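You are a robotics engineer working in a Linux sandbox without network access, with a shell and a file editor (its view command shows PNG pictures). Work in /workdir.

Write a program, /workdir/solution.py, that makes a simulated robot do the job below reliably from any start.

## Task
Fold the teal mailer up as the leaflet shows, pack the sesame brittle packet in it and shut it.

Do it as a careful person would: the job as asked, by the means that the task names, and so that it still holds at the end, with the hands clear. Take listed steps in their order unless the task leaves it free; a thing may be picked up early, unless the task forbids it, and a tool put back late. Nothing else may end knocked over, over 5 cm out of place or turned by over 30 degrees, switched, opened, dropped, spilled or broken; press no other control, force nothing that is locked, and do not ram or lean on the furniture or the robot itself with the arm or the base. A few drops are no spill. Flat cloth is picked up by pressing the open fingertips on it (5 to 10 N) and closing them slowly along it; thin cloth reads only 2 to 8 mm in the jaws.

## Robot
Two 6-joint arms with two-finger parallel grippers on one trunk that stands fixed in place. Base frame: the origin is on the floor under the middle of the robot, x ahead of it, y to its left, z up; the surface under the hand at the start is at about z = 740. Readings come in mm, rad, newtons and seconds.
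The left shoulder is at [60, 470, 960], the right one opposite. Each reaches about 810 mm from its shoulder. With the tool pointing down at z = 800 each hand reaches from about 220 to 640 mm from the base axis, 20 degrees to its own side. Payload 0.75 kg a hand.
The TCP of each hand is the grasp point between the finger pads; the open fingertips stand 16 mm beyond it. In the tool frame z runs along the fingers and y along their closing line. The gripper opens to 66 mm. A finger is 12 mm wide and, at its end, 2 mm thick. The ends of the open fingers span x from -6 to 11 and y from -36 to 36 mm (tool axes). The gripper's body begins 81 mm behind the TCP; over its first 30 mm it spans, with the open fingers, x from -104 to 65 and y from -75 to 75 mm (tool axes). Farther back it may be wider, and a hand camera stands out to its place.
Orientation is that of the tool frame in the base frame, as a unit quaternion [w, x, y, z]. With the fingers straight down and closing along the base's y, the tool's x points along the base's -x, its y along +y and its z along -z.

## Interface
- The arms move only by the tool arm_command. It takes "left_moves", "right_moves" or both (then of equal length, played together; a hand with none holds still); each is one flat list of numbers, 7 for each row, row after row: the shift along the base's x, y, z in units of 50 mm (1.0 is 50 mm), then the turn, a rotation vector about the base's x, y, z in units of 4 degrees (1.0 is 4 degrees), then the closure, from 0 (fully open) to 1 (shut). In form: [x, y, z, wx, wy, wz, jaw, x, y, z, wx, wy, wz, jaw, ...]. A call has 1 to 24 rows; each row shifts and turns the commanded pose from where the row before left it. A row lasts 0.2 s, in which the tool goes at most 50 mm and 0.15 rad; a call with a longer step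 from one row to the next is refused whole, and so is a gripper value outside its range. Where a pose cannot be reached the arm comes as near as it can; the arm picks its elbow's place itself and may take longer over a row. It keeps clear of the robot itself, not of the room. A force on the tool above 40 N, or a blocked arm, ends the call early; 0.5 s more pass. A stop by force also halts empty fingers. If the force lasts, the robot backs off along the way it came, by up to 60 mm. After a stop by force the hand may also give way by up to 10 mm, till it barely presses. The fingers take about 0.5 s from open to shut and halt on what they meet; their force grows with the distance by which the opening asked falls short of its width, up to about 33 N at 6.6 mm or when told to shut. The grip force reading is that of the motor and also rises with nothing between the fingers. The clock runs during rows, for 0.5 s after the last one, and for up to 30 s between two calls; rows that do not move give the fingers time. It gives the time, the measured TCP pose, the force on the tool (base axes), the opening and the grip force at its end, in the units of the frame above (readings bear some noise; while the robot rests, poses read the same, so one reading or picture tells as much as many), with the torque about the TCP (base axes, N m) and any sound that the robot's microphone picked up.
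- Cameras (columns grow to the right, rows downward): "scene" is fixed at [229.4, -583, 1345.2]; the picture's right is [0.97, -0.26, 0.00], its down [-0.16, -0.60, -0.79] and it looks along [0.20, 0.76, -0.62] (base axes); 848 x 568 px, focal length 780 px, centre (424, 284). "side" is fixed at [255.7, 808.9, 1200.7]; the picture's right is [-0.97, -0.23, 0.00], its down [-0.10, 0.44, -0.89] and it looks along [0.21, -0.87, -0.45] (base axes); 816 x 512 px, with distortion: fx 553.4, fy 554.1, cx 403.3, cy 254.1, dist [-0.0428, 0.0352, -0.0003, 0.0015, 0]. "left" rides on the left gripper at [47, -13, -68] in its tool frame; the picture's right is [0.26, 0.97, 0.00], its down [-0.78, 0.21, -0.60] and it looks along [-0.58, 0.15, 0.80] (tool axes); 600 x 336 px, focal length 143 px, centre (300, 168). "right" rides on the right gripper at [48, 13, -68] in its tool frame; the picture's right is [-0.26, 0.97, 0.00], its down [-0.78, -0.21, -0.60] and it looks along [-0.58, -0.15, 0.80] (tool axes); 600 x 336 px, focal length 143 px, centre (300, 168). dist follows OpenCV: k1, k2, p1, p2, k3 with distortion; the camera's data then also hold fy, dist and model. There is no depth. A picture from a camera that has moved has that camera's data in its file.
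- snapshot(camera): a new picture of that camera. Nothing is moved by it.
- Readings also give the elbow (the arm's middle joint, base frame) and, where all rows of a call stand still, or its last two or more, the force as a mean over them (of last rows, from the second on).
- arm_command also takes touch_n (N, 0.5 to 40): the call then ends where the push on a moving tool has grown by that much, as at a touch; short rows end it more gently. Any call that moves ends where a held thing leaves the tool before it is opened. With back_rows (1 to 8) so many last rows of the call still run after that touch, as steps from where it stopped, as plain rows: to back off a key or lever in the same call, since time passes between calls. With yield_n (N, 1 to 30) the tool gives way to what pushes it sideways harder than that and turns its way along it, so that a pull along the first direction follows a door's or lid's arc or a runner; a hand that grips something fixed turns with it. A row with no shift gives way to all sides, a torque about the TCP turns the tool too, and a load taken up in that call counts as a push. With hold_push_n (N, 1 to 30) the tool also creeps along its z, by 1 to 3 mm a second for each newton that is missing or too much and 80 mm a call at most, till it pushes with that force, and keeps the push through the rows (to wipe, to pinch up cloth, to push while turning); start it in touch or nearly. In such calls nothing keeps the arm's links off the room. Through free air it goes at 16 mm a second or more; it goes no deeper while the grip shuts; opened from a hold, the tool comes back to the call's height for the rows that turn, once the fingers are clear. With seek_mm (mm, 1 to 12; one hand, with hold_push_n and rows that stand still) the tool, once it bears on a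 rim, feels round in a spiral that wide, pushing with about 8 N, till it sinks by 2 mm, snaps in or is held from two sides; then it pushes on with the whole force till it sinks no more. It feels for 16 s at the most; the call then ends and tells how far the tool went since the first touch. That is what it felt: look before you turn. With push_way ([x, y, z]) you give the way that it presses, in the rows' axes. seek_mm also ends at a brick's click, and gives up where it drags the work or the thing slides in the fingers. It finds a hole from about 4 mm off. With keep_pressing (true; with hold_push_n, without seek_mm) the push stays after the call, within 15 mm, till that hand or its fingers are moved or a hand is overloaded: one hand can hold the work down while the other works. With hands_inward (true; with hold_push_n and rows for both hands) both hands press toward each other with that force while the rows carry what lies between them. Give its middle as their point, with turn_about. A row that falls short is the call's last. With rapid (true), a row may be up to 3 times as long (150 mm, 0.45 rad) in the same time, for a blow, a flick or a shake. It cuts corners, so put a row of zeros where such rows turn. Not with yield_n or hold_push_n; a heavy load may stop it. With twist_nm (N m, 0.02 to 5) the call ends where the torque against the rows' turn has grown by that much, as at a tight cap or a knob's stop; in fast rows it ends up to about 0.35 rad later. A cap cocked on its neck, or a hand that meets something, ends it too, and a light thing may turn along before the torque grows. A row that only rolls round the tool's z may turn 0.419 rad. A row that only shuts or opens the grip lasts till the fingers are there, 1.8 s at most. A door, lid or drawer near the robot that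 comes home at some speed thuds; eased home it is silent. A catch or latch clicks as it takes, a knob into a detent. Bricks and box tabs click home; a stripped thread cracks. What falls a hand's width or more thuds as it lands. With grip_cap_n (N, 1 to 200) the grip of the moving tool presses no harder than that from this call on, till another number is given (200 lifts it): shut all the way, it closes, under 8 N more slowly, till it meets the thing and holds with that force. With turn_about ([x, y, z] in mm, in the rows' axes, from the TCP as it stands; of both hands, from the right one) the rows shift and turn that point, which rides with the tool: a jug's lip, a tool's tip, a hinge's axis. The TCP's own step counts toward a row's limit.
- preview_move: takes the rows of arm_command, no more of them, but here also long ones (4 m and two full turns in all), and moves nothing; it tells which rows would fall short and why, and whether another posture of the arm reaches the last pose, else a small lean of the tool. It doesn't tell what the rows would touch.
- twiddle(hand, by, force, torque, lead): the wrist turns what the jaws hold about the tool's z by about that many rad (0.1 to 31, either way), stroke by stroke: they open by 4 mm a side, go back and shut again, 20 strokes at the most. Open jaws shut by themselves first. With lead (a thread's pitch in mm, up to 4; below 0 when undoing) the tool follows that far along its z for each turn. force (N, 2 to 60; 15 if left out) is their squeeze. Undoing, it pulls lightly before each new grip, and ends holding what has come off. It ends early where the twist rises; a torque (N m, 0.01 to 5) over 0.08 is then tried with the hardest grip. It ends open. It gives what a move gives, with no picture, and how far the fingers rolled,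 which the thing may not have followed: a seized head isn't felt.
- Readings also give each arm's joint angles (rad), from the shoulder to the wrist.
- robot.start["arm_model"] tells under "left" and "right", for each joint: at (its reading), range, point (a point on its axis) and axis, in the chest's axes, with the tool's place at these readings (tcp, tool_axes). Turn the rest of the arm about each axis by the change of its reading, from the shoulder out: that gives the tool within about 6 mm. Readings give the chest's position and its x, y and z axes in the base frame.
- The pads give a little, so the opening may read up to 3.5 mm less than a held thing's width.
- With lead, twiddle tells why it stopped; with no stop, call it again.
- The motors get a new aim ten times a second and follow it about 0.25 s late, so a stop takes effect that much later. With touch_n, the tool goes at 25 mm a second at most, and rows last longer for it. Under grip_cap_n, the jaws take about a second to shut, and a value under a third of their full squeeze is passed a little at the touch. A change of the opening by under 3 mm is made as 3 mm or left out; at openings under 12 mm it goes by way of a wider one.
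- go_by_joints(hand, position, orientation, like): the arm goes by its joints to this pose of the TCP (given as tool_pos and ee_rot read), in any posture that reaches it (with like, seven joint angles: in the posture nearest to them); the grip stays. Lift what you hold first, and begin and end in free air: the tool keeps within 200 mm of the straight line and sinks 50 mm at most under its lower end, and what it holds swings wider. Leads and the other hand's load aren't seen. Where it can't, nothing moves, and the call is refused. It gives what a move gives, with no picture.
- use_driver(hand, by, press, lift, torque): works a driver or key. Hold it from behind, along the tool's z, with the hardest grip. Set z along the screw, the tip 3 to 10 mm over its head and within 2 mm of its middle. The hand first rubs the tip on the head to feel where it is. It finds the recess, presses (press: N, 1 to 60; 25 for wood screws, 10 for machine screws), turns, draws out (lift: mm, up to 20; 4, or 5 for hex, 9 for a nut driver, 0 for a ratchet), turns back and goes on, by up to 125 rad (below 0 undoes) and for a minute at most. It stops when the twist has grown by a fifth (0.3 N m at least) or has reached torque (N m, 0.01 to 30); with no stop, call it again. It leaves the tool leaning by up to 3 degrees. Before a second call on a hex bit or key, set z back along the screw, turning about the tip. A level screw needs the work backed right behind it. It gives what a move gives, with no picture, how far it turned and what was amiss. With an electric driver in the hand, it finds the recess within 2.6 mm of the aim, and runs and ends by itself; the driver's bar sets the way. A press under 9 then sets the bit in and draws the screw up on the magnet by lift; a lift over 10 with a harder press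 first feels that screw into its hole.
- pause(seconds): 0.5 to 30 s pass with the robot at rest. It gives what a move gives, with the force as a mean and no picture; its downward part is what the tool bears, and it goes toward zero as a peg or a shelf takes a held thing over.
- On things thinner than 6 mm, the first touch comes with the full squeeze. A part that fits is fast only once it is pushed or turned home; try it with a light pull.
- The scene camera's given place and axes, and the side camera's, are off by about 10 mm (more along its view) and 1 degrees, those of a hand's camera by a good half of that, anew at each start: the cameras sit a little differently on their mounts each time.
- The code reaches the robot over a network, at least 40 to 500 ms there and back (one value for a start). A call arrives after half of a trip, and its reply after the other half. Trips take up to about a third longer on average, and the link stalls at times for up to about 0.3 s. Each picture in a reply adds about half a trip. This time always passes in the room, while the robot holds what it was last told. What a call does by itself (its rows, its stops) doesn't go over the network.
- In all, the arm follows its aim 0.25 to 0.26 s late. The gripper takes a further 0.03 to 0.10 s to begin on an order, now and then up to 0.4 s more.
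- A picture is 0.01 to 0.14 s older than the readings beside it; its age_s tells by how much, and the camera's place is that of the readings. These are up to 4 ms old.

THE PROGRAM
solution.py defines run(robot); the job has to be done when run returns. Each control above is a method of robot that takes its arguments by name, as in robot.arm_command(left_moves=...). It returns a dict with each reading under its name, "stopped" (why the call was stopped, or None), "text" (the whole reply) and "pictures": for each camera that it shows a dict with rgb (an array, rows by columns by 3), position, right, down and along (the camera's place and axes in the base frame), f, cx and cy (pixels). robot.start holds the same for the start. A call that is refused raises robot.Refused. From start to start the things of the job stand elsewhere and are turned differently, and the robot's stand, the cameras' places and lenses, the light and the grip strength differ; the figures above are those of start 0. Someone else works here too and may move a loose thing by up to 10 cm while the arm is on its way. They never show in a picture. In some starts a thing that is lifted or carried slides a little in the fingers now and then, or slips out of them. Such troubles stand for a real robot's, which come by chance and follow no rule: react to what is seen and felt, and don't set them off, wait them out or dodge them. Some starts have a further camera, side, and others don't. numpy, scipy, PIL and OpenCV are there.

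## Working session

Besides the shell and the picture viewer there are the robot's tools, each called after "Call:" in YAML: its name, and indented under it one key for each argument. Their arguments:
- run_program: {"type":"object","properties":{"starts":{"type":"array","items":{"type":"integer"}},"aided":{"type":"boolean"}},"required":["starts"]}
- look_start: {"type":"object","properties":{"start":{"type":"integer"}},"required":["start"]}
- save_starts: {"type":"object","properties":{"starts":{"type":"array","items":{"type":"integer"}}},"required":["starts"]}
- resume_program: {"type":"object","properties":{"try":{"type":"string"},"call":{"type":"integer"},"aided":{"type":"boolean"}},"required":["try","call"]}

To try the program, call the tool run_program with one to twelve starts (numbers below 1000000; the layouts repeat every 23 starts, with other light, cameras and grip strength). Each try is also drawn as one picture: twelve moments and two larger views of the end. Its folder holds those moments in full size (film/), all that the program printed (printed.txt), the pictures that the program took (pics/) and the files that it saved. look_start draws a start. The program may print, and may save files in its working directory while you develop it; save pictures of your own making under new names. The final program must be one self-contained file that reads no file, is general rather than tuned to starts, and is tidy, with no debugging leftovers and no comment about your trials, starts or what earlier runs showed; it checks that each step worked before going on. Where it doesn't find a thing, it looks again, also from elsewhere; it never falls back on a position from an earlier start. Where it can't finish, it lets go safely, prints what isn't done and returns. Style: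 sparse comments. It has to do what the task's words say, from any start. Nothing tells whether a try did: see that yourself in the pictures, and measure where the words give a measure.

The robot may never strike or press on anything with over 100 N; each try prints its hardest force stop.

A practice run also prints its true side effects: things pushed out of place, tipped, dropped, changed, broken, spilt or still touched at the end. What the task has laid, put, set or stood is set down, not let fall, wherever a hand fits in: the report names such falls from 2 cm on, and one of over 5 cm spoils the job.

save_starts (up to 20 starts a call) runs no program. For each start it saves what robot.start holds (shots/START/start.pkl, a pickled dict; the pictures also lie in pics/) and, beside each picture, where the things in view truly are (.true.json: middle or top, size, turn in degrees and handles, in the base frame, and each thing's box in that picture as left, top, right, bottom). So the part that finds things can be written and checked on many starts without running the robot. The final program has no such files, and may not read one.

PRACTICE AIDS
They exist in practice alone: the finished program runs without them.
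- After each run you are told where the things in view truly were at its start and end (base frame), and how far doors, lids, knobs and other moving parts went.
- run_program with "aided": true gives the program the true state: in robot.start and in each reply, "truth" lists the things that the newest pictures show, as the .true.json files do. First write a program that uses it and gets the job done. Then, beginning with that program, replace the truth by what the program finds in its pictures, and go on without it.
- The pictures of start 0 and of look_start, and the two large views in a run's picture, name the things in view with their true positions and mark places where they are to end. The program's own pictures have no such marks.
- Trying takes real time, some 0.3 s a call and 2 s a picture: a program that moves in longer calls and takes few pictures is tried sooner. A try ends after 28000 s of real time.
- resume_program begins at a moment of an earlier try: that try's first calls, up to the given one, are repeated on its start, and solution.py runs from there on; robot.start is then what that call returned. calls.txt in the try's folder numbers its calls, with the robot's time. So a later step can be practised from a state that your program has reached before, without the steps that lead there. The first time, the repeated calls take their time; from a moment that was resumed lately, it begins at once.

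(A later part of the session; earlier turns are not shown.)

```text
truly, at the end (base frame, mm): teal mailer middle [369.0, -25.0, 741.0], turned -16.0 degrees; teal mailer inside top [370.0, -22.0, 743.0], turned -16.0 degrees; teal mailer lid middle [369.0, -25.0, 792.0], turned to 91.5 degrees (shut 90.0, open 0.0); teal mailer front wall middle [354.0, -78.0, 768.0], turned to 89.4 degrees (shut 90.0, open 0.0); teal mailer tuck flap middle [355.0, -75.0, 767.0], turned to 88.0 degrees (shut 90.0, open 0.0); teal mailer right wall top middle [449.0, -48.0, 795.0], turned to 82.6 degrees (shut 90.0, open 0.0); teal mailer left wall top middle [290.0, -3.0, 795.0], turned to 82.5 degrees (shut 90.0, open 0.0); teal mailer right lid wing middle [440.0, -45.0, 773.0], turned to 91.9 degrees (shut 90.0, open 0.0); teal mailer left lid wing middle [298.0, -5.0, 773.0], turned to 90.1 degrees (shut 90.0, open 0.0); teal mailer left front ear middle [281.0, -33.0, 767.0], turned to 89.5 degrees (shut 90.0, open 0.0); teal mailer back wall middle [384.0, 26.0, 768.0], turned to 91.0 degrees (shut 90.0, open 0.0); teal mailer right inner wall middle [445.0, -47.0, 769.0], turned to 96.5 degrees (shut 90.0, open 0.0); teal mailer left inner wall middle [293.0, -4.0, 769.0], turned to 96.6 degrees (shut 90.0, open 0.0); teal mailer right outer wall middle [452.0, -49.0, 768.0], turned to 89.5 degrees (shut 90.0, open 0.0); teal mailer left outer wall middle [286.0, -2.0, 768.0], turned to 89.5 degrees (shut 90.0, open 0.0); carbon cartridge middle [395.0, -315.0, 776.0], turned 90.0 degrees
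truly, parts that move: teal mailer right front ear turns from 90 (shut) to 0 (open) degrees: -0 at the start, -11.6 to 156.5 on the way, 89.5 at the end; teal mailer right wall top turns from 90 (shut) to 0 (open) degrees: 0 at the start, 0 to 99.1 on the way, 82.6 at the end; teal mailer right inner wall turns from 90 (shut) to 0 (open) degrees: 0 at the start, 0 to 109.1 on the way, 96.5 at the end; teal mailer right outer wall turns from 90 (shut) to 0 (open) degrees: -0 at the start, -0.2 to 90.5 on the way, 89.5 at the end; teal mailer left back ear turns from 90 (shut) to 0 (open) degrees: 0 at the start, -71.2 to 154.1 on the way, 89.5 at the end; teal mailer left lid wing turns from 90 (shut) to 0 (open) degrees: 0 at the start, 0 to 160.3 on the way, 90.1 at the end; teal mailer right back ear turns from 90 (shut) to 0 (open) degrees: 0 at the start, -71.2 to 154 on the way, 89.5 at the end; teal mailer left outer wall turns from 90 (shut) to 0 (open) degrees: -0 at the start, -0 to 90.4 on the way, 89.5 at the end

start 14: the program ran to its end; ended at 901 s after 478 calls; force stops 0; side effects: none; picture: runs/062_start14/film.png
truly, at the start (base frame, mm): teal mailer middle [375.0, 82.0, 741.0], turned -32.0 degrees; sesame brittle packet middle [337.0, -144.0, 753.0], turned 0.0 degrees; teal mailer inside top [377.0, 86.0, 743.0], turned -32.0 degrees; teal mailer right front ear middle [424.0, -41.0, 741.0], turned to -0.0 degrees (shut 90.0, open 0.0); carbon cartridge middle [445.0, -365.0, 776.0], turned 90.0 degrees; teal mailer front wall middle [333.0, 14.0, 741.0], turned to 0.0 degrees (shut 90.0, open 0.0); teal mailer left back ear middle [327.0, 206.0, 741.0], turned to 0.0 degrees (shut 90.0, open 0.0); teal mailer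 left lid wing middle [380.0, 268.0, 741.0], turned to 0.0 degrees (shut 90.0, open 0.0); filter lever middle [336.0, -359.0, 749.0], turned -120.0 degrees; teal mailer right wall top middle [496.0, 8.0, 741.0], turned to 0.0 degrees (shut 90.0, open 0.0); teal mailer right outer wall middle [471.0, 23.0, 741.0], turned to -0.0 degrees (shut 90.0, open 0.0); teal mailer right inner wall middle [521.0, -8.0, 741.0], turned to 0.0 degrees (shut 90.0, open 0.0); teal mailer back wall middle [418.0, 151.0, 741.0], turned to -0.0 degrees (shut 90.0, open 0.0); teal mailer lid middle [459.0, 218.0, 741.0], turned to -0.0 degrees (shut 90.0, open 0.0); teal mailer left outer wall middle [279.0, 142.0, 741.0], turned to -0.0 degrees (shut 90.0, open 0.0); teal mailer left wall top middle [254.0, 157.0, 741.0], turned to -0.0 degrees (shut 90.0, open 0.0)
truly, at the end (base frame, mm): teal mailer inside top [366.0, -24.0, 743.0], turned -17.0 degrees; teal mailer lid middle [365.0, -27.0, 792.0], turned to 91.5 degrees (shut 90.0, open 0.0); teal mailer front wall middle [349.0, -79.0, 768.0], turned to 89.4 degrees (shut 90.0, open 0.0); teal mailer tuck flap middle [350.0, -77.0, 767.0], turned to 88.0 degrees (shut 90.0, open 0.0); teal mailer right wall top middle [444.0, -52.0, 795.0], turned to 81.8 degrees (shut 90.0, open 0.0); teal mailer left wall top middle [286.0, -3.0, 795.0], turned to 82.1 degrees (shut 90.0, open 0.0); teal mailer right lid wing middle [436.0, -49.0, 773.0], turned to 91.2 degrees (shut 90.0, open 0.0); teal mailer right front ear middle [435.0, -81.0, 767.0], turned to 89.5 degrees (shut 90.0, open 0.0); teal mailer right inner wall middle [440.0, -51.0, 769.0], turned to 97.4 degrees (shut 90.0, open 0.0); teal mailer left lid wing middle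 [294.0, -5.0, 773.0], turned to 91.5 degrees (shut 90.0, open 0.0); teal mailer back wall middle [381.0, 24.0, 768.0], turned to 91.0 degrees (shut 90.0, open 0.0); teal mailer left front ear middle [277.0, -33.0, 767.0], turned to 89.5 degrees (shut 90.0, open 0.0); teal mailer right outer wall middle [447.0, -53.0, 768.0], turned to 89.5 degrees (shut 90.0, open 0.0); teal mailer left inner wall middle [290.0, -4.0, 769.0], turned to 97.1 degrees (shut 90.0, open 0.0); teal mailer left outer wall middle [283.0, -2.0, 768.0], turned to 89.5 degrees (shut 90.0, open 0.0); holder bar middle [435.0, 371.0, 750.0], turned -180.0 degrees
truly, parts that move: teal mailer right front ear turns from 90 (shut) to 0 (open) degrees: -0 at the start, -9.5 to 152.9 on the way, 89.5 at the end; teal mailer front wall turns from 90 (shut) to 0 (open) degrees: 0 at the start, 0 to 139.3 on the way, 89.4 at the end; teal mailer left back ear turns from 90 (shut) to 0 (open) degrees: 0 at the start, -71.7 to 150.2 on the way, 89.5 at the end; teal mailer left lid wing turns from 90 (shut) to 0 (open) degrees: 0 at the start, 0 to 157.8 on the way, 91.5 at the end; teal mailer right wall top turns from 90 (shut) to 0 (open) degrees: 0 at the start, 0 to 99.3 on the way, 81.8 at the end; teal mailer right outer wall turns from 90 (shut) to 0 (open) degrees: -0 at the start, -0.2 to 90.5 on the way, 89.5 at the end; teal mailer right inner wall turns from 90 (shut) to 0 (open) degrees: 0 at the start, 0 to 109.6 on the way, 97.4 at the end; teal mailer back wall turns from 90 (shut) to 0 (open) degrees: -0 at the start, -0.9 to 160.3 on the way, 91 at the end

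start 15: the program ran to its end; ended at 571 s after 345 calls; force stops 2, the hardest at 42 N; side effects: none; picture: runs/062_start15/film.png
truly, at the start (base frame, mm): teal mailer middle [475.0, 142.0, 741.0], turned 4.0 degrees; sesame brittle packet middle [563.0, -51.0, 753.0], turned -132.0 degrees; teal mailer inside top [474.0, 146.0, 743.0], turned 4.0 degrees; teal mailer tuck flap middle [457.0, 376.0, 741.0], turned to -0.0 degrees (shut 90.0, open 0.0); teal mailer lid middle [463.0, 301.0, 741.0], turned to -0.0 degrees (shut 90.0, open 0.0); teal mailer left lid wing middle [369.0, 295.0, 741.0], turned to 0.0 degrees (shut 90.0, open 0.0); teal mailer left front ear middle [375.0, 55.0, 741.0], turned to -0.0 degrees (shut 90.0, open 0.0); holder bar middle [485.0, 471.0, 750.0], turned -180.0 degrees; teal mailer back wall middle [469.0, 222.0, 741.0], turned to -0.0 degrees (shut 90.0, open 0.0); teal mailer right lid wing middle [556.0, 309.0, 741.0], turned to 0.0 degrees (shut 90.0, open 0.0); teal mailer left back ear middle [363.0, 213.0, 741.0], turned to 0.0 degrees (shut 90.0, open 0.0); teal mailer front wall middle [481.0, 62.0, 741.0], turned to 0.0 degrees (shut 90.0, open 0.0); teal mailer left wall top middle [333.0, 131.0, 741.0], turned to -0.0 degrees (shut 90.0, open 0.0); teal mailer left outer wall middle [363.0, 133.0, 741.0], turned to -0.0 degrees (shut 90.0, open 0.0); holder bar middle [485.0, 523.0, 750.0], turned -180.0 degrees; teal mailer left inner wall middle [304.0, 129.0, 741.0], turned to -0.0 degrees (shut 90.0, open 0.0)
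truly, at the end (base frame, mm): teal mailer middle [383.0, 67.0, 741.0], turned -88.0 degrees; sesame brittle packet middle [553.0, -158.0, 753.0], turned -134.0 degrees; teal mailer inside top [387.0, 67.0, 743.0], turned -88.0 degrees; teal mailer left inner wall middle [380.0, 172.0, 806.0], turned to -0.1 degrees (shut 90.0, open 0.0); teal mailer left wall top middle [379.0, 189.0, 781.0], turned to 80.0 degrees (shut 90.0, open 0.0); teal mailer left lid wing middle [470.0, 163.0, 837.0], turned to 0.0 degrees (shut 90.0, open 0.0); teal mailer left front ear middle [347.0, 147.0, 769.0], turned to 92.1 degrees (shut 90.0, open 0.0); filter lever middle [386.0, -260.0, 749.0], turned -120.0 degrees; teal mailer left outer wall middle [380.0, 172.0, 760.0], turned to 44.1 degrees (shut 90.0, open 0.0); teal mailer left back ear middle [413.0, 151.0, 768.0], turned to 88.9 degrees (shut 90.0, open 0.0); carbon cartridge middle [495.0, -265.0, 776.0], turned 90.0 degrees; teal mailer tuck flap middle [517.0, 71.0, 896.0], turned to -1.0 degrees (shut 90.0, open 0.0); teal mailer right inner wall middle [389.0, -105.0, 743.0], turned to -0.1 degrees (shut 90.0, open 0.0); teal mailer lid middle [472.0, 70.0, 836.0], turned to -33.6 degrees (shut 90.0, open 0.0); teal mailer right lid wing middle [476.0, -24.0, 837.0], turned to 0.1 degrees (shut 90.0, open 0.0); rubber seal middle [425.0, -350.0, 746.0], turned 90.0 degrees
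truly, parts that move: teal mailer tuck flap turns from 90 (shut) to 0 (open) degrees: -0 at the start, -4.6 to 6.7 on the way, -1 at the end; teal mailer lid turns from 90 (shut) to 0 (open) degrees: -0 at the start, -68.2 to 18 on the way, -33.6 at the end; teal mailer left lid wing turns from 90 (shut) to 0 (open) degrees: 0 at the start, 0 to 0.2 on the way, 0 at the end; teal mailer left front ear turns from 90 (shut) to 0 (open) degrees: -0 at the start, -9.9 to 158.7 on the way, 92.1 at the end; teal mailer back wall turns from 90 (shut) to 0 (open) degrees: -0 at the start, -0.7 to 161.7 on the way, 86.6 at the end; teal mailer right lid wing turns from 90 (shut) to 0 (open) degrees: 0 at the start, 0 to 0.4 on the way, 0.1 at the end; teal mailer left back ear turns from 90 (shut) to 0 (open) degrees: 0 at the start, -76.2 to 155.2 on the way, 88.9 at the end; teal mailer front wall turns from 90 (shut) to 0 (open) degrees: 0 at the start, 0 to 139.5 on the way, 83 at the end

start 17: the program ran to its end; ended at 861 s after 542 calls; force stops 0; side effects: none; picture: runs/062_start17/film.png
truly, at the start (base frame, mm): teal mailer middle [438.0, 32.0, 741.0], turned 61.0 degrees; sesame brittle packet middle [379.0, -226.0, 753.0], turned -136.0 degrees; teal mailer inside top [435.0, 33.0, 743.0], turned 61.0 degrees; teal mailer back wall middle [368.0, 70.0, 741.0], turned to -0.0 degrees (shut 90.0, open 0.0); teal mailer lid middle [298.0, 108.0, 741.0], turned to -0.0 degrees (shut 90.0, open 0.0); teal mailer right lid wing middle [343.0, 191.0, 741.0], turned to 0.0 degrees (shut 90.0, open 0.0); teal mailer right back ear middle [420.0, 162.0, 741.0], turned to 0.0 degrees (shut 90.0, open 0.0); teal mailer left lid wing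 middle [253.0, 26.0, 741.0], turned to 0.0 degrees (shut 90.0, open 0.0); teal mailer left back ear middle [318.0, -23.0, 741.0], turned to 0.0 degrees (shut 90.0, open 0.0); teal mailer left inner wall middle [356.0, -119.0, 741.0], turned to 0.0 degrees (shut 90.0, open 0.0); teal mailer tuck flap middle [233.0, 144.0, 741.0], turned to -0.0 degrees (shut 90.0, open 0.0); teal mailer left wall top middle [370.0, -93.0, 741.0], turned to 0.0 degrees (shut 90.0, open 0.0); carbon cartridge middle [395.0, -365.0, 776.0], turned 90.0 degrees; teal mailer right outer wall middle [492.0, 130.0, 741.0], turned to -0.0 degrees (shut 90.0, open 0.0); teal mailer left outer wall middle [384.0, -67.0, 741.0], turned to -0.0 degrees (shut 90.0, open 0.0); teal mailer left front ear middle [457.0, -99.0, 741.0], turned to -0.0 degrees (shut 90.0, open 0.0)
truly, at the end (base frame, mm): teal mailer middle [370.0, -30.0, 741.0], turned -15.0 degrees; teal mailer inside top [371.0, -27.0, 743.0], turned -15.0 degrees; teal mailer lid middle [370.0, -30.0, 792.0], turned to 91.5 degrees (shut 90.0, open 0.0); teal mailer front wall middle [356.0, -83.0, 768.0], turned to 89.4 degrees (shut 90.0, open 0.0); teal mailer tuck flap middle [356.0, -80.0, 767.0], turned to 88.0 degrees (shut 90.0, open 0.0); teal mailer right wall top middle [450.0, -53.0, 795.0], turned to 81.6 degrees (shut 90.0, open 0.0); teal mailer left wall top middle [290.0, -8.0, 795.0], turned to 81.6 degrees (shut 90.0, open 0.0); teal mailer back wall middle [384.0, 21.0, 768.0], turned to 91.0 degrees (shut 90.0, open 0.0); teal mailer left lid wing middle [299.0, -10.0, 773.0], turned to 90.5 degrees (shut 90.0, open 0.0); teal mailer right inner wall middle [446.0, -52.0, 769.0], turned to 97.5 degrees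 (shut 90.0, open 0.0); teal mailer left inner wall middle [294.0, -9.0, 769.0], turned to 97.6 degrees (shut 90.0, open 0.0); teal mailer right outer wall middle [453.0, -53.0, 768.0], turned to 89.5 degrees (shut 90.0, open 0.0); teal mailer left outer wall middle [287.0, -7.0, 768.0], turned to 89.5 degrees (shut 90.0, open 0.0); teal mailer left back ear middle [299.0, 21.0, 766.0], turned to 89.5 degrees (shut 90.0, open 0.0); holder bar middle [385.0, 371.0, 750.0], turned -180.0 degrees; carbon cartridge middle [395.0, -365.0, 776.0], turned 90.0 degrees
truly, parts that move: teal mailer back wall turns from 90 (shut) to 0 (open) degrees: -0 at the start, -1.7 to 151.3 on the way, 91 at the end; teal mailer lid turns from 90 (shut) to 0 (open) degrees: -0 at the start, -76.6 to 91.5 on the way, 91.5 at the end; teal mailer right lid wing turns from 90 (shut) to 0 (open) degrees: 0 at the start, 0 to 158.4 on the way, 91.5 at the end; teal mailer right back ear turns from 90 (shut) to 0 (open) degrees: 0 at the start, -40.6 to 151.9 on the way, 89.5 at the end; teal mailer left lid wing turns from 90 (shut) to 0 (open) degrees: 0 at the start, 0 to 161 on the way, 90.5 at the end; teal mailer left back ear turns from 90 (shut) to 0 (open) degrees: 0 at the start, -40.6 to 155.1 on the way, 89.5 at the end; teal mailer left inner wall turns from 90 (shut) to 0 (open) degrees: 0 at the start, -0.1 to 108.9 on the way, 97.6 at the end; teal mailer tuck flap turns from 90 (shut) to 0 (open) degrees: -0 at the start, -4.3 to 125.8 on the way, 88 at the end

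start 18: the program ran to its end; ended at 792 s after 502 calls; force stops 0; side effects: none; picture: runs/062_start18/film.png
truly, at the start (base frame, mm): teal mailer middle [378.0, 64.0, 741.0], turned -78.0 degrees; sesame brittle packet middle [529.0, -168.0, 753.0], turned 61.0 degrees; teal mailer inside top [382.0, 65.0, 743.0], turned -78.0 degrees; teal mailer left outer wall middle [354.0, 174.0, 741.0], turned to -0.0 degrees (shut 90.0, open 0.0); teal mailer left back ear middle [433.0, 184.0, 741.0], turned to 0.0 degrees (shut 90.0, open 0.0); teal mailer left wall top middle [347.0, 203.0, 741.0], turned to 0.0 degrees (shut 90.0, open 0.0); teal mailer left inner wall middle [341.0, 232.0, 741.0], turned to 0.0 degrees (shut 90.0, open 0.0); teal mailer left front ear middle [278.0, 151.0, 741.0], turned to -0.0 degrees (shut 90.0, open 0.0); teal mailer back wall middle [457.0, 81.0, 741.0], turned to -0.0 degrees (shut 90.0, open 0.0); teal mailer right front ear middle [323.0, -56.0, 741.0], turned to -0.0 degrees (shut 90.0, open 0.0); teal mailer right inner wall middle [414.0, -104.0, 741.0], turned to 0.0 degrees (shut 90.0, open 0.0); teal mailer left lid wing middle [515.0, 190.0, 741.0], turned to 0.0 degrees (shut 90.0, open 0.0); teal mailer right wall top middle [408.0, -75.0, 741.0], turned to 0.0 degrees (shut 90.0, open 0.0); teal mailer right outer wall middle [402.0, -46.0, 741.0], turned to -0.0 degrees (shut 90.0, open 0.0); teal mailer front wall middle [299.0, 47.0, 741.0], turned to -0.0 degrees (shut 90.0, open 0.0); teal mailer lid middle [534.0, 98.0, 741.0], turned to -0.0 degrees (shut 90.0, open 0.0)
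truly, at the end (base frame, mm): teal mailer middle [370.0, -29.0, 741.0], turned -15.0 degrees; teal mailer inside top [371.0, -25.0, 743.0], turned -15.0 degrees; teal mailer lid middle [370.0, -28.0, 792.0], turned to 91.5 degrees (shut 90.0, open 0.0); teal mailer front wall middle [355.0, -81.0, 768.0], turned to 89.4 degrees (shut 90.0, open 0.0); teal mailer tuck flap middle [356.0, -78.0, 767.0], turned to 88.0 degrees (shut 90.0, open 0.0); teal mailer right wall top middle [449.0, -51.0, 795.0], turned to 82.5 degrees (shut 90.0, open 0.0); teal mailer left wall top middle [290.0, -7.0, 795.0], turned to 82.0 degrees (shut 90.0, open 0.0); teal mailer right lid wing middle [441.0, -48.0, 773.0], turned to 91.5 degrees (shut 90.0, open 0.0); teal mailer right front ear middle [441.0, -81.0, 767.0], turned to 89.5 degrees (shut 90.0, open 0.0); teal mailer back wall middle [384.0, 23.0, 768.0], turned to 91.0 degrees (shut 90.0, open 0.0); teal mailer left lid wing middle [298.0, -9.0, 773.0], turned to 90.9 degrees (shut 90.0, open 0.0); teal mailer left front ear middle [282.0, -37.0, 767.0], turned to 89.5 degrees (shut 90.0, open 0.0); teal mailer right inner wall middle [446.0, -50.0, 769.0], turned to 96.6 degrees (shut 90.0, open 0.0); teal mailer left inner wall middle [294.0, -8.0, 769.0], turned to 97.2 degrees (shut 90.0, open 0.0); teal mailer right outer wall middle [453.0, -52.0, 768.0], turned to 89.5 degrees (shut 90.0, open 0.0); teal mailer left outer wall middle [287.0, -6.0, 768.0], turned to 89.5 degrees (shut 90.0, open 0.0)
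truly, parts that move: teal mailer left outer wall turns from 90 (shut) to 0 (open) degrees: -0 at the start, -0 to 90.5 on the way, 89.5 at the end; teal mailer left back ear turns from 90 (shut) to 0 (open) degrees: 0 at the start, -45.5 to 154.5 on the way, 89.5 at the end; teal mailer left wall top turns from 90 (shut) to 0 (open) degrees: 0 at the start, 0 to 99.1 on the way, 82 at the end; teal mailer left inner wall turns from 90 (shut) to 0 (open) degrees: 0 at the start, 0 to 109.5 on the way, 97.2 at the end; teal mailer left front ear turns from 90 (shut) to 0 (open) degrees: -0 at the start, -9.7 to 156.4 on the way, 89.5 at the end; teal mailer back wall turns from 90 (shut) to 0 (open) degrees: -0 at the start, -0.9 to 152.6 on the way, 91 at the end; teal mailer right front ear turns from 90 (shut) to 0 (open) degrees: -0 at the start, -9.7 to 154.5 on the way, 89.5 at the end; teal mailer right inner wall turns from 90 (shut) to 0 (open) degrees: 0 at the start, 0 to 109.8 on the way, 96.6 at the end

start 21: the program ran to its end; ended at 902 s after 492 calls; force stops 0; side effects: none; picture: runs/062_start21/film.png
truly, at the start (base frame, mm): teal mailer middle [315.0, 190.0, 741.0], turned -83.0 degrees; sesame brittle packet middle [346.0, -96.0, 753.0], turned 68.0 degrees; teal mailer inside top [319.0, 190.0, 743.0], turned -83.0 degrees; teal mailer right inner wall middle [335.0, 19.0, 741.0], turned to 0.0 degrees (shut 90.0, open 0.0); teal mailer right wall top middle [332.0, 48.0, 741.0], turned to 0.0 degrees (shut 90.0, open 0.0); teal mailer right front ear middle [249.0, 75.0, 741.0], turned to -0.0 degrees (shut 90.0, open 0.0); teal mailer right outer wall middle [328.0, 78.0, 741.0], turned to -0.0 degrees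 (shut 90.0, open 0.0); teal mailer right back ear middle [406.0, 93.0, 741.0], turned to 0.0 degrees (shut 90.0, open 0.0); holder bar middle [385.0, 471.0, 750.0], turned -180.0 degrees; holder bar middle [385.0, 523.0, 750.0], turned -180.0 degrees; teal mailer left back ear middle [382.0, 304.0, 741.0], turned to 0.0 degrees (shut 90.0, open 0.0); filter lever middle [286.0, -260.0, 749.0], turned -120.0 degrees; teal mailer left inner wall middle [295.0, 360.0, 741.0], turned to 0.0 degrees (shut 90.0, open 0.0); carbon cartridge middle [395.0, -265.0, 776.0], turned 90.0 degrees; teal mailer left lid wing middle [464.0, 301.0, 741.0], turned to 0.0 degrees (shut 90.0, open 0.0); teal mailer left wall top middle [299.0, 331.0, 741.0], turned to 0.0 degrees (shut 90.0, open 0.0)
truly, at the end (base frame, mm): teal mailer middle [374.0, -29.0, 741.0], turned -14.0 degrees; teal mailer inside top [375.0, -25.0, 743.0], turned -14.0 degrees; teal mailer lid middle [374.0, -29.0, 792.0], turned to 91.5 degrees (shut 90.0, open 0.0); teal mailer front wall middle [360.0, -82.0, 768.0], turned to 89.4 degrees (shut 90.0, open 0.0); teal mailer tuck flap middle [361.0, -79.0, 767.0], turned to 88.0 degrees (shut 90.0, open 0.0); teal mailer right wall top middle [454.0, -50.0, 795.0], turned to 82.5 degrees (shut 90.0, open 0.0); teal mailer left wall top middle [294.0, -9.0, 795.0], turned to 81.6 degrees (shut 90.0, open 0.0); teal mailer back wall middle [387.0, 23.0, 768.0], turned to 91.0 degrees (shut 90.0, open 0.0); teal mailer right lid wing middle [446.0, -47.0, 773.0], turned to 90.2 degrees (shut 90.0, open 0.0); teal mailer right inner wall middle [450.0, -49.0, 769.0], turned to 96.6 degrees (shut 90.0, open 0.0); teal mailer left lid wing middle [302.0,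 -10.0, 773.0], turned to 90.6 degrees (shut 90.0, open 0.0); teal mailer left front ear middle [286.0, -39.0, 767.0], turned to 89.5 degrees (shut 90.0, open 0.0); teal mailer right outer wall middle [457.0, -50.0, 768.0], turned to 89.5 degrees (shut 90.0, open 0.0); teal mailer left inner wall middle [297.0, -10.0, 769.0], turned to 97.6 degrees (shut 90.0, open 0.0); teal mailer left outer wall middle [290.0, -8.0, 768.0], turned to 89.5 degrees (shut 90.0, open 0.0); carbon cartridge middle [395.0, -265.0, 776.0], turned 90.0 degrees
truly, parts that move: teal mailer right inner wall turns from 90 (shut) to 0 (open) degrees: 0 at the start, 0 to 108.4 on the way, 96.6 at the end; teal mailer right wall top turns from 90 (shut) to 0 (open) degrees: 0 at the start, -0.2 to 99 on the way, 82.5 at the end; teal mailer right front ear turns from 90 (shut) to 0 (open) degrees: -0 at the start, -8.9 to 159.8 on the way, 89.5 at the end; teal mailer right outer wall turns from 90 (shut) to 0 (open) degrees: -0 at the start, -0.2 to 90.5 on the way, 89.5 at the end; teal mailer right back ear turns from 90 (shut) to 0 (open) degrees: 0 at the start, -65.4 to 146.6 on the way, 89.5 at the end; teal mailer left back ear turns from 90 (shut) to 0 (open) degrees: 0 at the start, -65.4 to 152.3 on the way, 89.5 at the end; teal mailer left inner wall turns from 90 (shut) to 0 (open) degrees: 0 at the start, 0 to 109.4 on the way, 97.6 at the end; teal mailer left lid wing turns from 90 (shut) to 0 (open) degrees: 0 at the start, 0 to 160.1 on the way, 90.6 at the end

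start 22: the program ran to its end; ended at 578 s after 364 calls; force stops 4, the hardest at 40 N; side effects: gift mailer front is still touched; picture: runs/062_start22/film.png
truly, at the start (base frame, mm): teal mailer middle [309.0, 197.0, 741.0], turned -66.0 degrees; sesame brittle packet middle [512.0, 37.0, 753.0], turned 0.0 degrees; teal mailer inside top [313.0, 198.0, 743.0], turned -66.0 degrees; cartridge stopper middle [325.0, -585.0, 771.0], turned 90.0 degrees; spout stand middle [325.0, -625.0, 753.0], turned -90.0 degrees; water filter base middle [454.0, -440.0, 769.0], turned -90.0 degrees; teal mailer left back ear middle [338.0, 326.0, 741.0], turned to 0.0 degrees (shut 90.0, open 0.0); teal mailer left inner wall middle [239.0, 353.0, 741.0], turned to 0.0 degrees (shut 90.0, open 0.0); teal mailer left lid wing middle [417.0, 348.0, 741.0], turned to 0.0 degrees (shut 90.0, open 0.0); teal mailer left wall top middle [251.0, 326.0, 741.0], turned to 0.0 degrees (shut 90.0, open 0.0); holder bar middle [385.0, 521.0, 750.0], turned -180.0 degrees; teal mailer left outer wall middle [263.0, 299.0, 741.0], turned to -0.0 degrees (shut 90.0, open 0.0); holder bar middle [385.0, 573.0, 750.0], turned -180.0 degrees; upper tier middle [475.0, -850.0, 756.0], turned -180.0 degrees; teal mailer back wall middle [383.0, 230.0, 741.0], turned to -0.0 degrees (shut 90.0, open 0.0); teal mailer lid middle [454.0, 262.0, 741.0], turned to -0.0 degrees (shut 90.0, open 0.0)
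truly, at the end (base frame, mm): teal mailer middle [369.0, 114.0, 742.0], turned -86.0 degrees; sesame brittle packet middle [523.0, -99.0, 753.0], turned 45.0 degrees; teal mailer inside top [373.0, 114.0, 743.0], turned -86.0 degrees; teal mailer left inner wall middle [357.0, 283.0, 752.0], turned to 23.7 degrees (shut 90.0, open 0.0); teal mailer right front ear middle [344.0, 29.0, 767.0], turned to 90.1 degrees (shut 90.0, open 0.0); teal mailer front wall middle [315.0, 110.0, 768.0], turned to 88.7 degrees (shut 90.0, open 0.0); teal mailer left wall top middle [359.0, 256.0, 742.0], turned to -0.9 degrees (shut 90.0, open 0.0); teal mailer left outer wall middle [361.0, 226.0, 742.0], turned to 0.1 degrees (shut 90.0, open 0.0); teal mailer right back ear middle [408.0, 32.0, 768.0], turned to 85.1 degrees (shut 90.0, open 0.0); teal mailer right outer wall middle [378.0, 1.0, 742.0], turned to 0.1 degrees (shut 90.0, open 0.0); teal mailer left front ear middle [332.0, 194.0, 767.0], turned to 89.7 degrees (shut 90.0, open 0.0); teal mailer left back ear middle [395.0, 199.0, 768.0], turned to 87.8 degrees (shut 90.0, open 0.0); teal mailer back wall middle [425.0, 118.0, 768.0], turned to 86.3 degrees (shut 90.0, open 0.0); teal mailer right wall top middle [380.0, -28.0, 742.0], turned to 1.0 degrees (shut 90.0, open 0.0); teal mailer right inner wall middle [382.0, -58.0, 742.0], turned to -0.1 degrees (shut 90.0, open 0.0); teal mailer left lid wing middle [448.0, 213.0, 840.0], turned to -0.0 degrees (shut 90.0, open 0.0)
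truly, parts that move: teal mailer left back ear turns from 90 (shut) to 0 (open) degrees: 0 at the start, -70.7 to 152.1 on the way, 87.8 at the end; teal mailer left inner wall turns from 90 (shut) to 0 (open) degrees: 0 at the start, -0.1 to 30.2 on the way, 23.7 at the end; teal mailer left lid wing turns from 90 (shut) to 0 (open) degrees: 0 at the start, 0 to 0 on the way, -0 at the end; teal mailer left wall top turns from 90 (shut) to 0 (open) degrees: 0 at the start, -0.9 to 1.3 on the way, -0.9 at the end; teal mailer left outer wall turns from 90 (shut) to 0 (open) degrees: -0 at the start, -0 to 3 on the way, 0.1 at the end; teal mailer back wall turns from 90 (shut) to 0 (open) degrees: -0 at the start, -0.2 to 160 on the way, 86.3 at the end; teal mailer lid turns from 90 (shut) to 0 (open) degrees: -0 at the start, -58.8 to 24.2 on the way, -27.9 at the end; teal mailer left front ear turns from 90 (shut) to 0 (open) degrees: -0 at the start, -8.2 to 155.4 on the way, 89.7 at the end
```

```bash
cd /workdir; for R in runs/062*; do echo "#### $R"; grep -E "TROUBLE|>|LEFT|STOP|doubt|try [1-9]" $R/log.txt | grep -Ev "click, click|side wall locked try 1|lid shut try 1|held thing|doubt \['tuck'\]" | cut -c1-170; done
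```

```text
#### runs/062_start1
163 doubt ['left back ear']   0.79/456 @ 366 29 -29 err -4 3 0 
279 doubt ['left top', 'left inner']   0.84/343 @ 377 65 -89 err -3 2 0 !t-49 !i-55
== 279 the left side wall locked try 2 cpu 31 
  > 283 ['stops so far: 1, the hardest at 40 N', 'stopped in row 9 (left hand): the force on the tool passed its limit at 40 N (the readings are from after the stop); the
283 TROUBLE stopped in row 9 (left hand): the force on the tool passed its limit at 40 N (the readings are from after the stop); the commanded pose is now the measured on
  > 284 ['stops so far: 1, the hardest at 40 N']
  > 285 ['stops so far: 1, the hardest at 40 N']
  > 286 ['stops so far: 1, the hardest at 40 N']
  > 287 ['stops so far: 1, the hardest at 40 N']
  > 288 ['stops so far: 1, the hardest at 40 N']
  > 289 ['stops so far: 1, the hardest at 40 N']
  > 290 ['stops so far: 1, the hardest at 40 N']
  > 291 ['stops so far: 1, the hardest at 40 N']
  > 292 ['stops so far: 1, the hardest at 40 N']
296 doubt ['left outer', 'left top', 'left inner'] be-=94 o-=52 t-=72 i-=6 F=83 fe-=99  0.71/425 @ 381 64 -90 err -3 3 0 !be-86 !t-57 !i-56 !fe-87
== 296 the left side wall locked try 3 cpu 38 
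  > 297 ['stops so far: 1, the hardest at 40 N']
  > 299 ['stops so far: 1, the hardest at 40 N']
  > 301 ['stops so far: 1, the hardest at 40 N']
  > 302 ['stops so far: 1, the hardest at 40 N']
  > 303 ['stops so far: 1, the hardest at 40 N']
  > 304 ['stops so far: 1, the hardest at 40 N']
  > 305 ['stops so far: 1, the hardest at 40 N']
  > 306 ['stops so far: 2, the hardest at 40 N', 'stopped in row 8 (left hand): the force on the tool passed its limit at 40 N (the readings are from after the stop); the
306 TROUBLE stopped in row 8 (left hand): the force on the tool passed its limit at 40 N (the readings are from after the stop); the commanded pose is now the measured on
  > 307 ['stops so far: 2, the hardest at 40 N']
  > 308 ['stops so far: 2, the hardest at 40 N']
  > 309 ['stops so far: 2, the hardest at 40 N']
  > 310 ['stops so far: 2, the hardest at 40 N']
  > 311 ['stops so far: 2, the hardest at 40 N']
  > 312 ['stops so far: 2, the hardest at 40 N']
  > 313 ['stops so far: 2, the hardest at 40 N']
  > 314 ['stops so far: 2, the hardest at 40 N']
  > 315 ['stops so far: 2, the hardest at 40 N']
319 doubt ['left outer', 'left top', 'left inner'] be-=94 o-=52 t-=74 i-=3 F=83 fe-=102  0.73/431 @ 379 60 -91 err -3 3 0 !be-87 !t-57 !i-56 !fe-98
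== 319 the left side wall locked try 4 cpu 44 
  > 320 ['stops so far: 2, the hardest at 40 N']
  > 322 ['stops so far: 2, the hardest at 40 N']
  > 324 ['stops so far: 2, the hardest at 40 N']
  > 325 ['stops so far: 2, the hardest at 40 N']
  > 326 ['stops so far: 2, the hardest at 40 N']
  > 327 ['stops so far: 2, the hardest at 40 N']
  > 328 ['stops so far: 2, the hardest at 40 N']
  > 329 ['stops so far: 3, the hardest at 40 N', 'stopped in row 9 (left hand): the force on the tool passed its limit at 40 N (the readings are from after the stop); the
329 TROUBLE stopped in row 9 (left hand): the force on the tool passed its limit at 40 N (the readings are from after the stop); the commanded pose is now the measured on
  > 330 ['stops so far: 3, the hardest at 40 N']
  > 331 ['stops so far: 3, the hardest at 40 N']
  > 332 ['stops so far: 3, the hardest at 40 N']
  > 333 ['stops so far: 3, the hardest at 40 N']
  > 334 ['stops so far: 3, the hardest at 40 N']
  > 335 ['stops so far: 3, the hardest at 40 N']
  > 336 ['stops so far: 3, the hardest at 40 N']
  > 337 ['stops so far: 3, the hardest at 40 N']
  > 338 ['stops so far: 3, the hardest at 40 N']
342 doubt ['left outer', 'left top', 'left inner'] be-=97 o-=52 t-=79 i-=4 F=83 fe-=103  0.78/438 @ 375 54 -91 err -3 2 0 !t-49 !i-66
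== 342 the left side wall locked try 5 cpu 50 
STOP
#### runs/062_start11
363 doubt ['left wing']   0.77/231 @ 364 2 -89 err 1 -4 0 
LEFT []
#### runs/062_start14
LEFT []
#### runs/062_start15
290 doubt ['left outer', 'left top', 'left inner']   0.87/428 @ 383 78 -86 err 5 -2 -1 !t-55 !i-54
== 290 the left side wall locked try 2 cpu 24 
307 doubt ['left top', 'left inner']   0.88/444 @ 382 78 -86 err 5 -2 -1 !t-49 !i-59
== 307 the left side wall locked try 3 cpu 30 
  > 310 ['stops so far: 1, the hardest at 40 N', 'stopped in row 6 (left hand): the force on the tool passed its limit at 40 N (the readings are from after the stop); the
310 TROUBLE stopped in row 6 (left hand): the force on the tool passed its limit at 40 N (the readings are from after the stop); the commanded pose is now the measured on
  > 311 ['stops so far: 1, the hardest at 40 N']
  > 312 ['stops so far: 1, the hardest at 40 N']
  > 313 ['stops so far: 1, the hardest at 40 N']
  > 314 ['stops so far: 1, the hardest at 40 N']
  > 315 ['stops so far: 1, the hardest at 40 N']
  > 316 ['stops so far: 1, the hardest at 40 N']
  > 317 ['stops so far: 1, the hardest at 40 N']
  > 318 ['stops so far: 1, the hardest at 40 N']
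  > 319 ['stops so far: 1, the hardest at 40 N']
323 doubt ['left outer', 'left top', 'left inner'] fe-=92 be-=90 F=83 t-=77 o-=52 i-=-2  0.71/604 @ 388 72 -88 err 5 -3 -1 !t-48 !i-49
== 323 the left side wall locked try 4 cpu 37 
  > 324 ['stops so far: 1, the hardest at 40 N']
  > 326 ['stops so far: 1, the hardest at 40 N']
  > 328 ['stops so far: 1, the hardest at 40 N']
  > 329 ['stops so far: 1, the hardest at 40 N']
  > 330 ['stops so far: 1, the hardest at 40 N']
  > 331 ['stops so far: 1, the hardest at 40 N']
  > 332 ['stops so far: 2, the hardest at 42 N', 'stopped in row 6 (left hand): the force on the tool passed its limit at 42 N (the readings are from after the stop); the
332 TROUBLE stopped in row 6 (left hand): the force on the tool passed its limit at 42 N (the readings are from after the stop); the commanded pose is now the measured on
  > 333 ['stops so far: 2, the hardest at 42 N']
  > 334 ['stops so far: 2, the hardest at 42 N']
  > 335 ['stops so far: 2, the hardest at 42 N']
  > 336 ['stops so far: 2, the hardest at 42 N']
  > 337 ['stops so far: 2, the hardest at 42 N']
  > 338 ['stops so far: 2, the hardest at 42 N']
  > 339 ['stops so far: 2, the hardest at 42 N']
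  > 340 ['stops so far: 2, the hardest at 42 N']
  > 341 ['stops so far: 2, the hardest at 42 N']
345 doubt ['left outer', 'left top', 'left inner'] fe-=92 F=83 t-=80 o-=44 i-=-0  0.73/597 @ 388 64 -89 err 5 -3 -1 !t-60 !i-61
== 345 the left side wall locked try 5 cpu 43 
STOP
#### runs/062_start17
== 115 the front wall creased try 1 cpu 10 
412 doubt ['left wing']   0.89/238 @ 367 2 -89 err 1 4 0 
437 doubt ['right wing']   0.77/249 @ 366 6 -89 err 2 5 0 
LEFT []
#### runs/062_start18
398 doubt ['right wing']   0.76/281 @ 361 3 -89 err 2 2 0 !w+87
LEFT []
#### runs/062_start21
387 doubt ['right wing']   0.84/271 @ 366 4 -90 err 1 1 0 
LEFT []
#### runs/062_start22
  > 262 ['stops so far: 1, the hardest at 40 N', 'stopped in row 6 (left hand): the force on the tool passed its limit at 40 N (the readings are from after the stop); the
262 TROUBLE stopped in row 6 (left hand): the force on the tool passed its limit at 40 N (the readings are from after the stop); the commanded pose is now the measured on
  > 263 ['stops so far: 1, the hardest at 40 N']
  > 264 ['stops so far: 1, the hardest at 40 N']
  > 265 ['stops so far: 1, the hardest at 40 N']
  > 266 ['stops so far: 1, the hardest at 40 N']
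  > 267 ['stops so far: 1, the hardest at 40 N']
  > 268 ['stops so far: 1, the hardest at 40 N']
  > 269 ['stops so far: 1, the hardest at 40 N']
  > 270 ['stops so far: 1, the hardest at 40 N']
  > 271 ['stops so far: 1, the hardest at 40 N']
  > 276 ['stops so far: 1, the hardest at 40 N']
  > 278 ['stops so far: 1, the hardest at 40 N']
  > 280 ['stops so far: 1, the hardest at 40 N']
  > 281 ['stops so far: 1, the hardest at 40 N']
  > 282 ['stops so far: 1, the hardest at 40 N']
  > 284 ['stops so far: 1, the hardest at 40 N']
  > 286 ['stops so far: 1, the hardest at 40 N']
  > 287 ['stops so far: 1, the hardest at 40 N']
  > 288 ['stops so far: 1, the hardest at 40 N']
  > 289 ['stops so far: 1, the hardest at 40 N']
  > 290 ['stops so far: 1, the hardest at 40 N']
  > 291 ['stops so far: 1, the hardest at 40 N']
  > 292 ['stops so far: 1, the hardest at 40 N']
  > 293 ['stops so far: 1, the hardest at 40 N']
  > 294 ['stops so far: 1, the hardest at 40 N']
  > 295 ['stops so far: 1, the hardest at 40 N']
  > 296 ['stops so far: 1, the hardest at 40 N']
  > 297 ['stops so far: 1, the hardest at 40 N']
  > 298 ['stops so far: 1, the hardest at 40 N']
302 doubt ['left outer', 'left top']   0.69/405 @ 378 111 -89 err 6 -4 0 !i-6 !t-38 !o-57
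== 302 the left side wall locked try 2 cpu 27 
  > 303 ['stops so far: 1, the hardest at 40 N']
  > 305 ['stops so far: 1, the hardest at 40 N']
  > 307 ['stops so far: 1, the hardest at 40 N']
  > 308 ['stops so far: 1, the hardest at 40 N']
  > 309 ['stops so far: 1, the hardest at 40 N']
  > 310 ['stops so far: 2, the hardest at 40 N', 'stopped in row 6 (left hand): the force on the tool passed its limit at 40 N (the readings are from after the stop); the
310 TROUBLE stopped in row 6 (left hand): the force on the tool passed its limit at 40 N (the readings are from after the stop); the commanded pose is now the measured on
  > 311 ['stops so far: 2, the hardest at 40 N']
  > 312 ['stops so far: 2, the hardest at 40 N']
  > 313 ['stops so far: 2, the hardest at 40 N']
  > 314 ['stops so far: 2, the hardest at 40 N']
  > 315 ['stops so far: 2, the hardest at 40 N']
  > 316 ['stops so far: 2, the hardest at 40 N']
  > 317 ['stops so far: 2, the hardest at 40 N']
  > 318 ['stops so far: 2, the hardest at 40 N']
  > 319 ['stops so far: 2, the hardest at 40 N']
== 323 the left side wall locked try 3 cpu 28 
  > 324 ['stops so far: 2, the hardest at 40 N']
  > 326 ['stops so far: 2, the hardest at 40 N']
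  > 328 ['stops so far: 2, the hardest at 40 N']
  > 329 ['stops so far: 2, the hardest at 40 N']
  > 330 ['stops so far: 2, the hardest at 40 N']
  > 332 ['stops so far: 2, the hardest at 40 N']
  > 334 ['stops so far: 2, the hardest at 40 N']
  > 335 ['stops so far: 2, the hardest at 40 N']
  > 336 ['stops so far: 2, the hardest at 40 N']
  > 337 ['stops so far: 3, the hardest at 40 N', 'stopped in row 6 (left hand): the force on the tool passed its limit at 40 N (the readings are from after the stop); the
337 TROUBLE stopped in row 6 (left hand): the force on the tool passed its limit at 40 N (the readings are from after the stop); the commanded pose is now the measured on
  > 338 ['stops so far: 3, the hardest at 40 N']
  > 339 ['stops so far: 3, the hardest at 40 N']
  > 340 ['stops so far: 3, the hardest at 40 N']
  > 341 ['stops so far: 3, the hardest at 40 N']
  > 342 ['stops so far: 3, the hardest at 40 N']
  > 343 ['stops so far: 3, the hardest at 40 N']
  > 344 ['stops so far: 3, the hardest at 40 N']
  > 345 ['stops so far: 3, the hardest at 40 N']
  > 346 ['stops so far: 3, the hardest at 40 N']
== 350 the left side wall locked try 4 cpu 28 
  > 351 ['stops so far: 3, the hardest at 40 N']
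  > 353 ['stops so far: 3, the hardest at 40 N']
  > 355 ['stops so far: 3, the hardest at 40 N']
  > 356 ['stops so far: 3, the hardest at 40 N']
  > 357 ['stops so far: 3, the hardest at 40 N']
  > 359 ['stops so far: 3, the hardest at 40 N']
  > 361 ['stops so far: 3, the hardest at 40 N']
  > 362 ['stops so far: 3, the hardest at 40 N']
  > 363 ['stops so far: 3, the hardest at 40 N']
  > 364 ['stops so far: 4, the hardest at 40 N', 'stopped in row 6 (left hand): the force on the tool passed its limit at 40 N (the readings are from after the stop); the
364 TROUBLE stopped in row 6 (left hand): the force on the tool passed its limit at 40 N (the readings are from after the stop); the commanded pose is now the measured on
LEFT ['the left side wall locked', 'the right side wall locked', 'the left lid wing folded', 'the right lid wing folded', 'the tuck flap folded', 'the packet inside', 'th
#### runs/062_start3
LEFT []
#### runs/062_start4
276 doubt ['left outer', 'left top']   0.70/464 @ 380 42 -90 err -1 -6 0 !i-5 !t-33 !o-59
305 doubt ['left outer', 'left top']   0.71/454 @ 379 42 -90 err -1 -6 0 !i-5 !t-33 !o-59
== 305 the left side wall locked try 2 cpu 24 
334 doubt ['left outer', 'left top']   0.71/458 @ 378 42 -89 err -1 -7 0 !i-5 !t-34 !o-59
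== 334 the left side wall locked try 3 cpu 28 
== 363 the left side wall locked try 4 cpu 29 
593 doubt ['lid', 'tuck']   0.77/258 @ 379 -22 -16 err -1 -6 -1 
LEFT []
#### runs/062_start6
278 doubt ['left top', 'left inner']   0.86/425 @ 376 118 -87 err 3 5 0 !i-56 !t-51
== 278 the left side wall locked try 2 cpu 25 
  > 282 ['stops so far: 1, the hardest at 40 N', 'stopped in row 8 (left hand): the force on the tool passed its limit at 40 N (the readings are from after the stop); the
282 TROUBLE stopped in row 8 (left hand): the force on the tool passed its limit at 40 N (the readings are from after the stop); the commanded pose is now the measured on
  > 283 ['stops so far: 1, the hardest at 40 N']
  > 284 ['stops so far: 1, the hardest at 40 N']
  > 285 ['stops so far: 1, the hardest at 40 N']
  > 286 ['stops so far: 1, the hardest at 40 N']
  > 287 ['stops so far: 1, the hardest at 40 N']
  > 288 ['stops so far: 1, the hardest at 40 N']
  > 289 ['stops so far: 1, the hardest at 40 N']
  > 290 ['stops so far: 1, the hardest at 40 N']
  > 291 ['stops so far: 1, the hardest at 40 N']
295 doubt ['left outer', 'left top', 'left inner'] F=82 be-=95 i-=4 t-=76 o-=52 fe-=100  0.75/573 @ 380 114 -88 err 3 5 1 !be-86 !i-57 !t-57 !fe-90
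== 295 the left side wall locked try 3 cpu 32 
  > 296 ['stops so far: 1, the hardest at 40 N']
  > 298 ['stops so far: 1, the hardest at 40 N']
  > 300 ['stops so far: 1, the hardest at 40 N']
  > 301 ['stops so far: 1, the hardest at 40 N']
  > 302 ['stops so far: 1, the hardest at 40 N']
  > 303 ['stops so far: 1, the hardest at 40 N']
  > 304 ['stops so far: 1, the hardest at 40 N']
  > 305 ['stops so far: 2, the hardest at 42 N', 'stopped in row 7 (left hand): the force on the tool passed its limit at 42 N (the readings are from after the stop); the
305 TROUBLE stopped in row 7 (left hand): the force on the tool passed its limit at 42 N (the readings are from after the stop); the commanded pose is now the measured on
  > 306 ['stops so far: 2, the hardest at 42 N']
  > 307 ['stops so far: 2, the hardest at 42 N']
  > 308 ['stops so far: 2, the hardest at 42 N']
  > 309 ['stops so far: 2, the hardest at 42 N']
  > 310 ['stops so far: 2, the hardest at 42 N']
  > 311 ['stops so far: 2, the hardest at 42 N']
  > 312 ['stops so far: 2, the hardest at 42 N']
  > 313 ['stops so far: 2, the hardest at 42 N']
  > 314 ['stops so far: 2, the hardest at 42 N']
318 doubt ['left outer', 'left top', 'left inner'] F=82 be-=95 i-=2 t-=79 o-=52 fe-=102  0.76/596 @ 379 109 -89 err 4 5 0 !i-57 !t-58 !fe-93
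== 318 the left side wall locked try 4 cpu 38 
  > 319 ['stops so far: 2, the hardest at 42 N']
  > 321 ['stops so far: 2, the hardest at 42 N']
  > 323 ['stops so far: 2, the hardest at 42 N']
  > 324 ['stops so far: 2, the hardest at 42 N']
  > 325 ['stops so far: 2, the hardest at 42 N']
  > 326 ['stops so far: 2, the hardest at 42 N']
  > 327 ['stops so far: 2, the hardest at 42 N']
  > 328 ['stops so far: 3, the hardest at 42 N', 'stopped in row 7 (left hand): the force on the tool passed its limit at 40 N (the readings are from after the stop); the
328 TROUBLE stopped in row 7 (left hand): the force on the tool passed its limit at 40 N (the readings are from after the stop); the commanded pose is now the measured on
  > 329 ['stops so far: 3, the hardest at 42 N']
  > 330 ['stops so far: 3, the hardest at 42 N']
  > 331 ['stops so far: 3, the hardest at 42 N']
  > 332 ['stops so far: 3, the hardest at 42 N']
  > 333 ['stops so far: 3, the hardest at 42 N']
  > 334 ['stops so far: 3, the hardest at 42 N']
  > 335 ['stops so far: 3, the hardest at 42 N']
  > 336 ['stops so far: 3, the hardest at 42 N']
  > 337 ['stops so far: 3, the hardest at 42 N']
341 doubt ['left outer', 'left top', 'left inner'] F=82 be-=95 i-=2 t-=81 o-=53 fe-=103  0.77/596 @ 379 104 -89 err 4 5 1 !i-67 !t-48
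== 341 the left side wall locked try 5 cpu 44 
STOP
#### runs/062_start8
280 doubt ['left top', 'left inner']   0.85/454 @ 377 72 -89 err 3 -1 0 !t-52 !i-56
== 280 the left side wall locked try 2 cpu 20 
  > 284 ['stops so far: 1, the hardest at 40 N', 'stopped in row 8 (left hand): the force on the tool passed its limit at 40 N (the readings are from after the stop); the
284 TROUBLE stopped in row 8 (left hand): the force on the tool passed its limit at 40 N (the readings are from after the stop); the commanded pose is now the measured on
  > 285 ['stops so far: 1, the hardest at 40 N']
  > 286 ['stops so far: 1, the hardest at 40 N']
  > 287 ['stops so far: 1, the hardest at 40 N']
  > 288 ['stops so far: 1, the hardest at 40 N']
  > 289 ['stops so far: 1, the hardest at 40 N']
  > 290 ['stops so far: 1, the hardest at 40 N']
  > 291 ['stops so far: 1, the hardest at 40 N']
  > 292 ['stops so far: 1, the hardest at 40 N']
  > 293 ['stops so far: 1, the hardest at 40 N']
297 doubt ['left outer', 'left top', 'left inner'] fe-=99 F=83 o-=52 be-=91 t-=72 B=74 i-=4  0.69/575 @ 381 69 -90 err 4 -1 0 !fe-88 !t-57 !i-57
== 297 the left side wall locked try 3 cpu 27 
  > 298 ['stops so far: 1, the hardest at 40 N']
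  > 300 ['stops so far: 1, the hardest at 40 N']
  > 302 ['stops so far: 1, the hardest at 40 N']
  > 303 ['stops so far: 1, the hardest at 40 N']
  > 304 ['stops so far: 1, the hardest at 40 N']
  > 305 ['stops so far: 1, the hardest at 40 N']
  > 307 ['stops so far: 1, the hardest at 40 N']
  > 308 ['stops so far: 1, the hardest at 40 N']
  > 309 ['stops so far: 1, the hardest at 40 N']
  > 310 ['stops so far: 2, the hardest at 40 N', 'stopped in row 8 (left hand): the force on the tool passed its limit at 40 N (the readings are from after the stop); the
310 TROUBLE stopped in row 8 (left hand): the force on the tool passed its limit at 40 N (the readings are from after the stop); the commanded pose is now the measured on
  > 311 ['stops so far: 2, the hardest at 40 N']
  > 312 ['stops so far: 2, the hardest at 40 N']
  > 313 ['stops so far: 2, the hardest at 40 N']
  > 314 ['stops so far: 2, the hardest at 40 N']
  > 315 ['stops so far: 2, the hardest at 40 N']
  > 316 ['stops so far: 2, the hardest at 40 N']
  > 317 ['stops so far: 2, the hardest at 40 N']
  > 318 ['stops so far: 2, the hardest at 40 N']
  > 319 ['stops so far: 2, the hardest at 40 N']
323 doubt ['left outer', 'left top', 'left inner'] fe-=102 F=83 o-=52 be-=91 t-=77 i-=2  0.67/613 @ 382 64 -91 err 4 -1 -1 !t-57 !i-57
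== 323 the left side wall locked try 4 cpu 35 
  > 324 ['stops so far: 2, the hardest at 40 N']
  > 326 ['stops so far: 2, the hardest at 40 N']
  > 328 ['stops so far: 2, the hardest at 40 N']
  > 329 ['stops so far: 2, the hardest at 40 N']
  > 330 ['stops so far: 2, the hardest at 40 N']
  > 331 ['stops so far: 2, the hardest at 40 N']
  > 332 ['stops so far: 2, the hardest at 40 N']
  > 333 ['stops so far: 3, the hardest at 40 N', 'stopped in row 9 (left hand): the force on the tool passed its limit at 40 N (the readings are from after the stop); the
333 TROUBLE stopped in row 9 (left hand): the force on the tool passed its limit at 40 N (the readings are from after the stop); the commanded pose is now the measured on
  > 334 ['stops so far: 3, the hardest at 40 N']
  > 335 ['stops so far: 3, the hardest at 40 N']
  > 336 ['stops so far: 3, the hardest at 40 N']
  > 337 ['stops so far: 3, the hardest at 40 N']
  > 338 ['stops so far: 3, the hardest at 40 N']
  > 339 ['stops so far: 3, the hardest at 40 N']
  > 340 ['stops so far: 3, the hardest at 40 N']
  > 341 ['stops so far: 3, the hardest at 40 N']
  > 342 ['stops so far: 3, the hardest at 40 N']
346 doubt ['left top', 'left inner'] fe-=103 F=83 o-=53 be-=95 t-=80 B=74 i-=7  0.82/545 @ 380 59 -92 err 4 -1 0 !t-46 !i-43
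== 346 the left side wall locked try 5 cpu 41 
STOP
```

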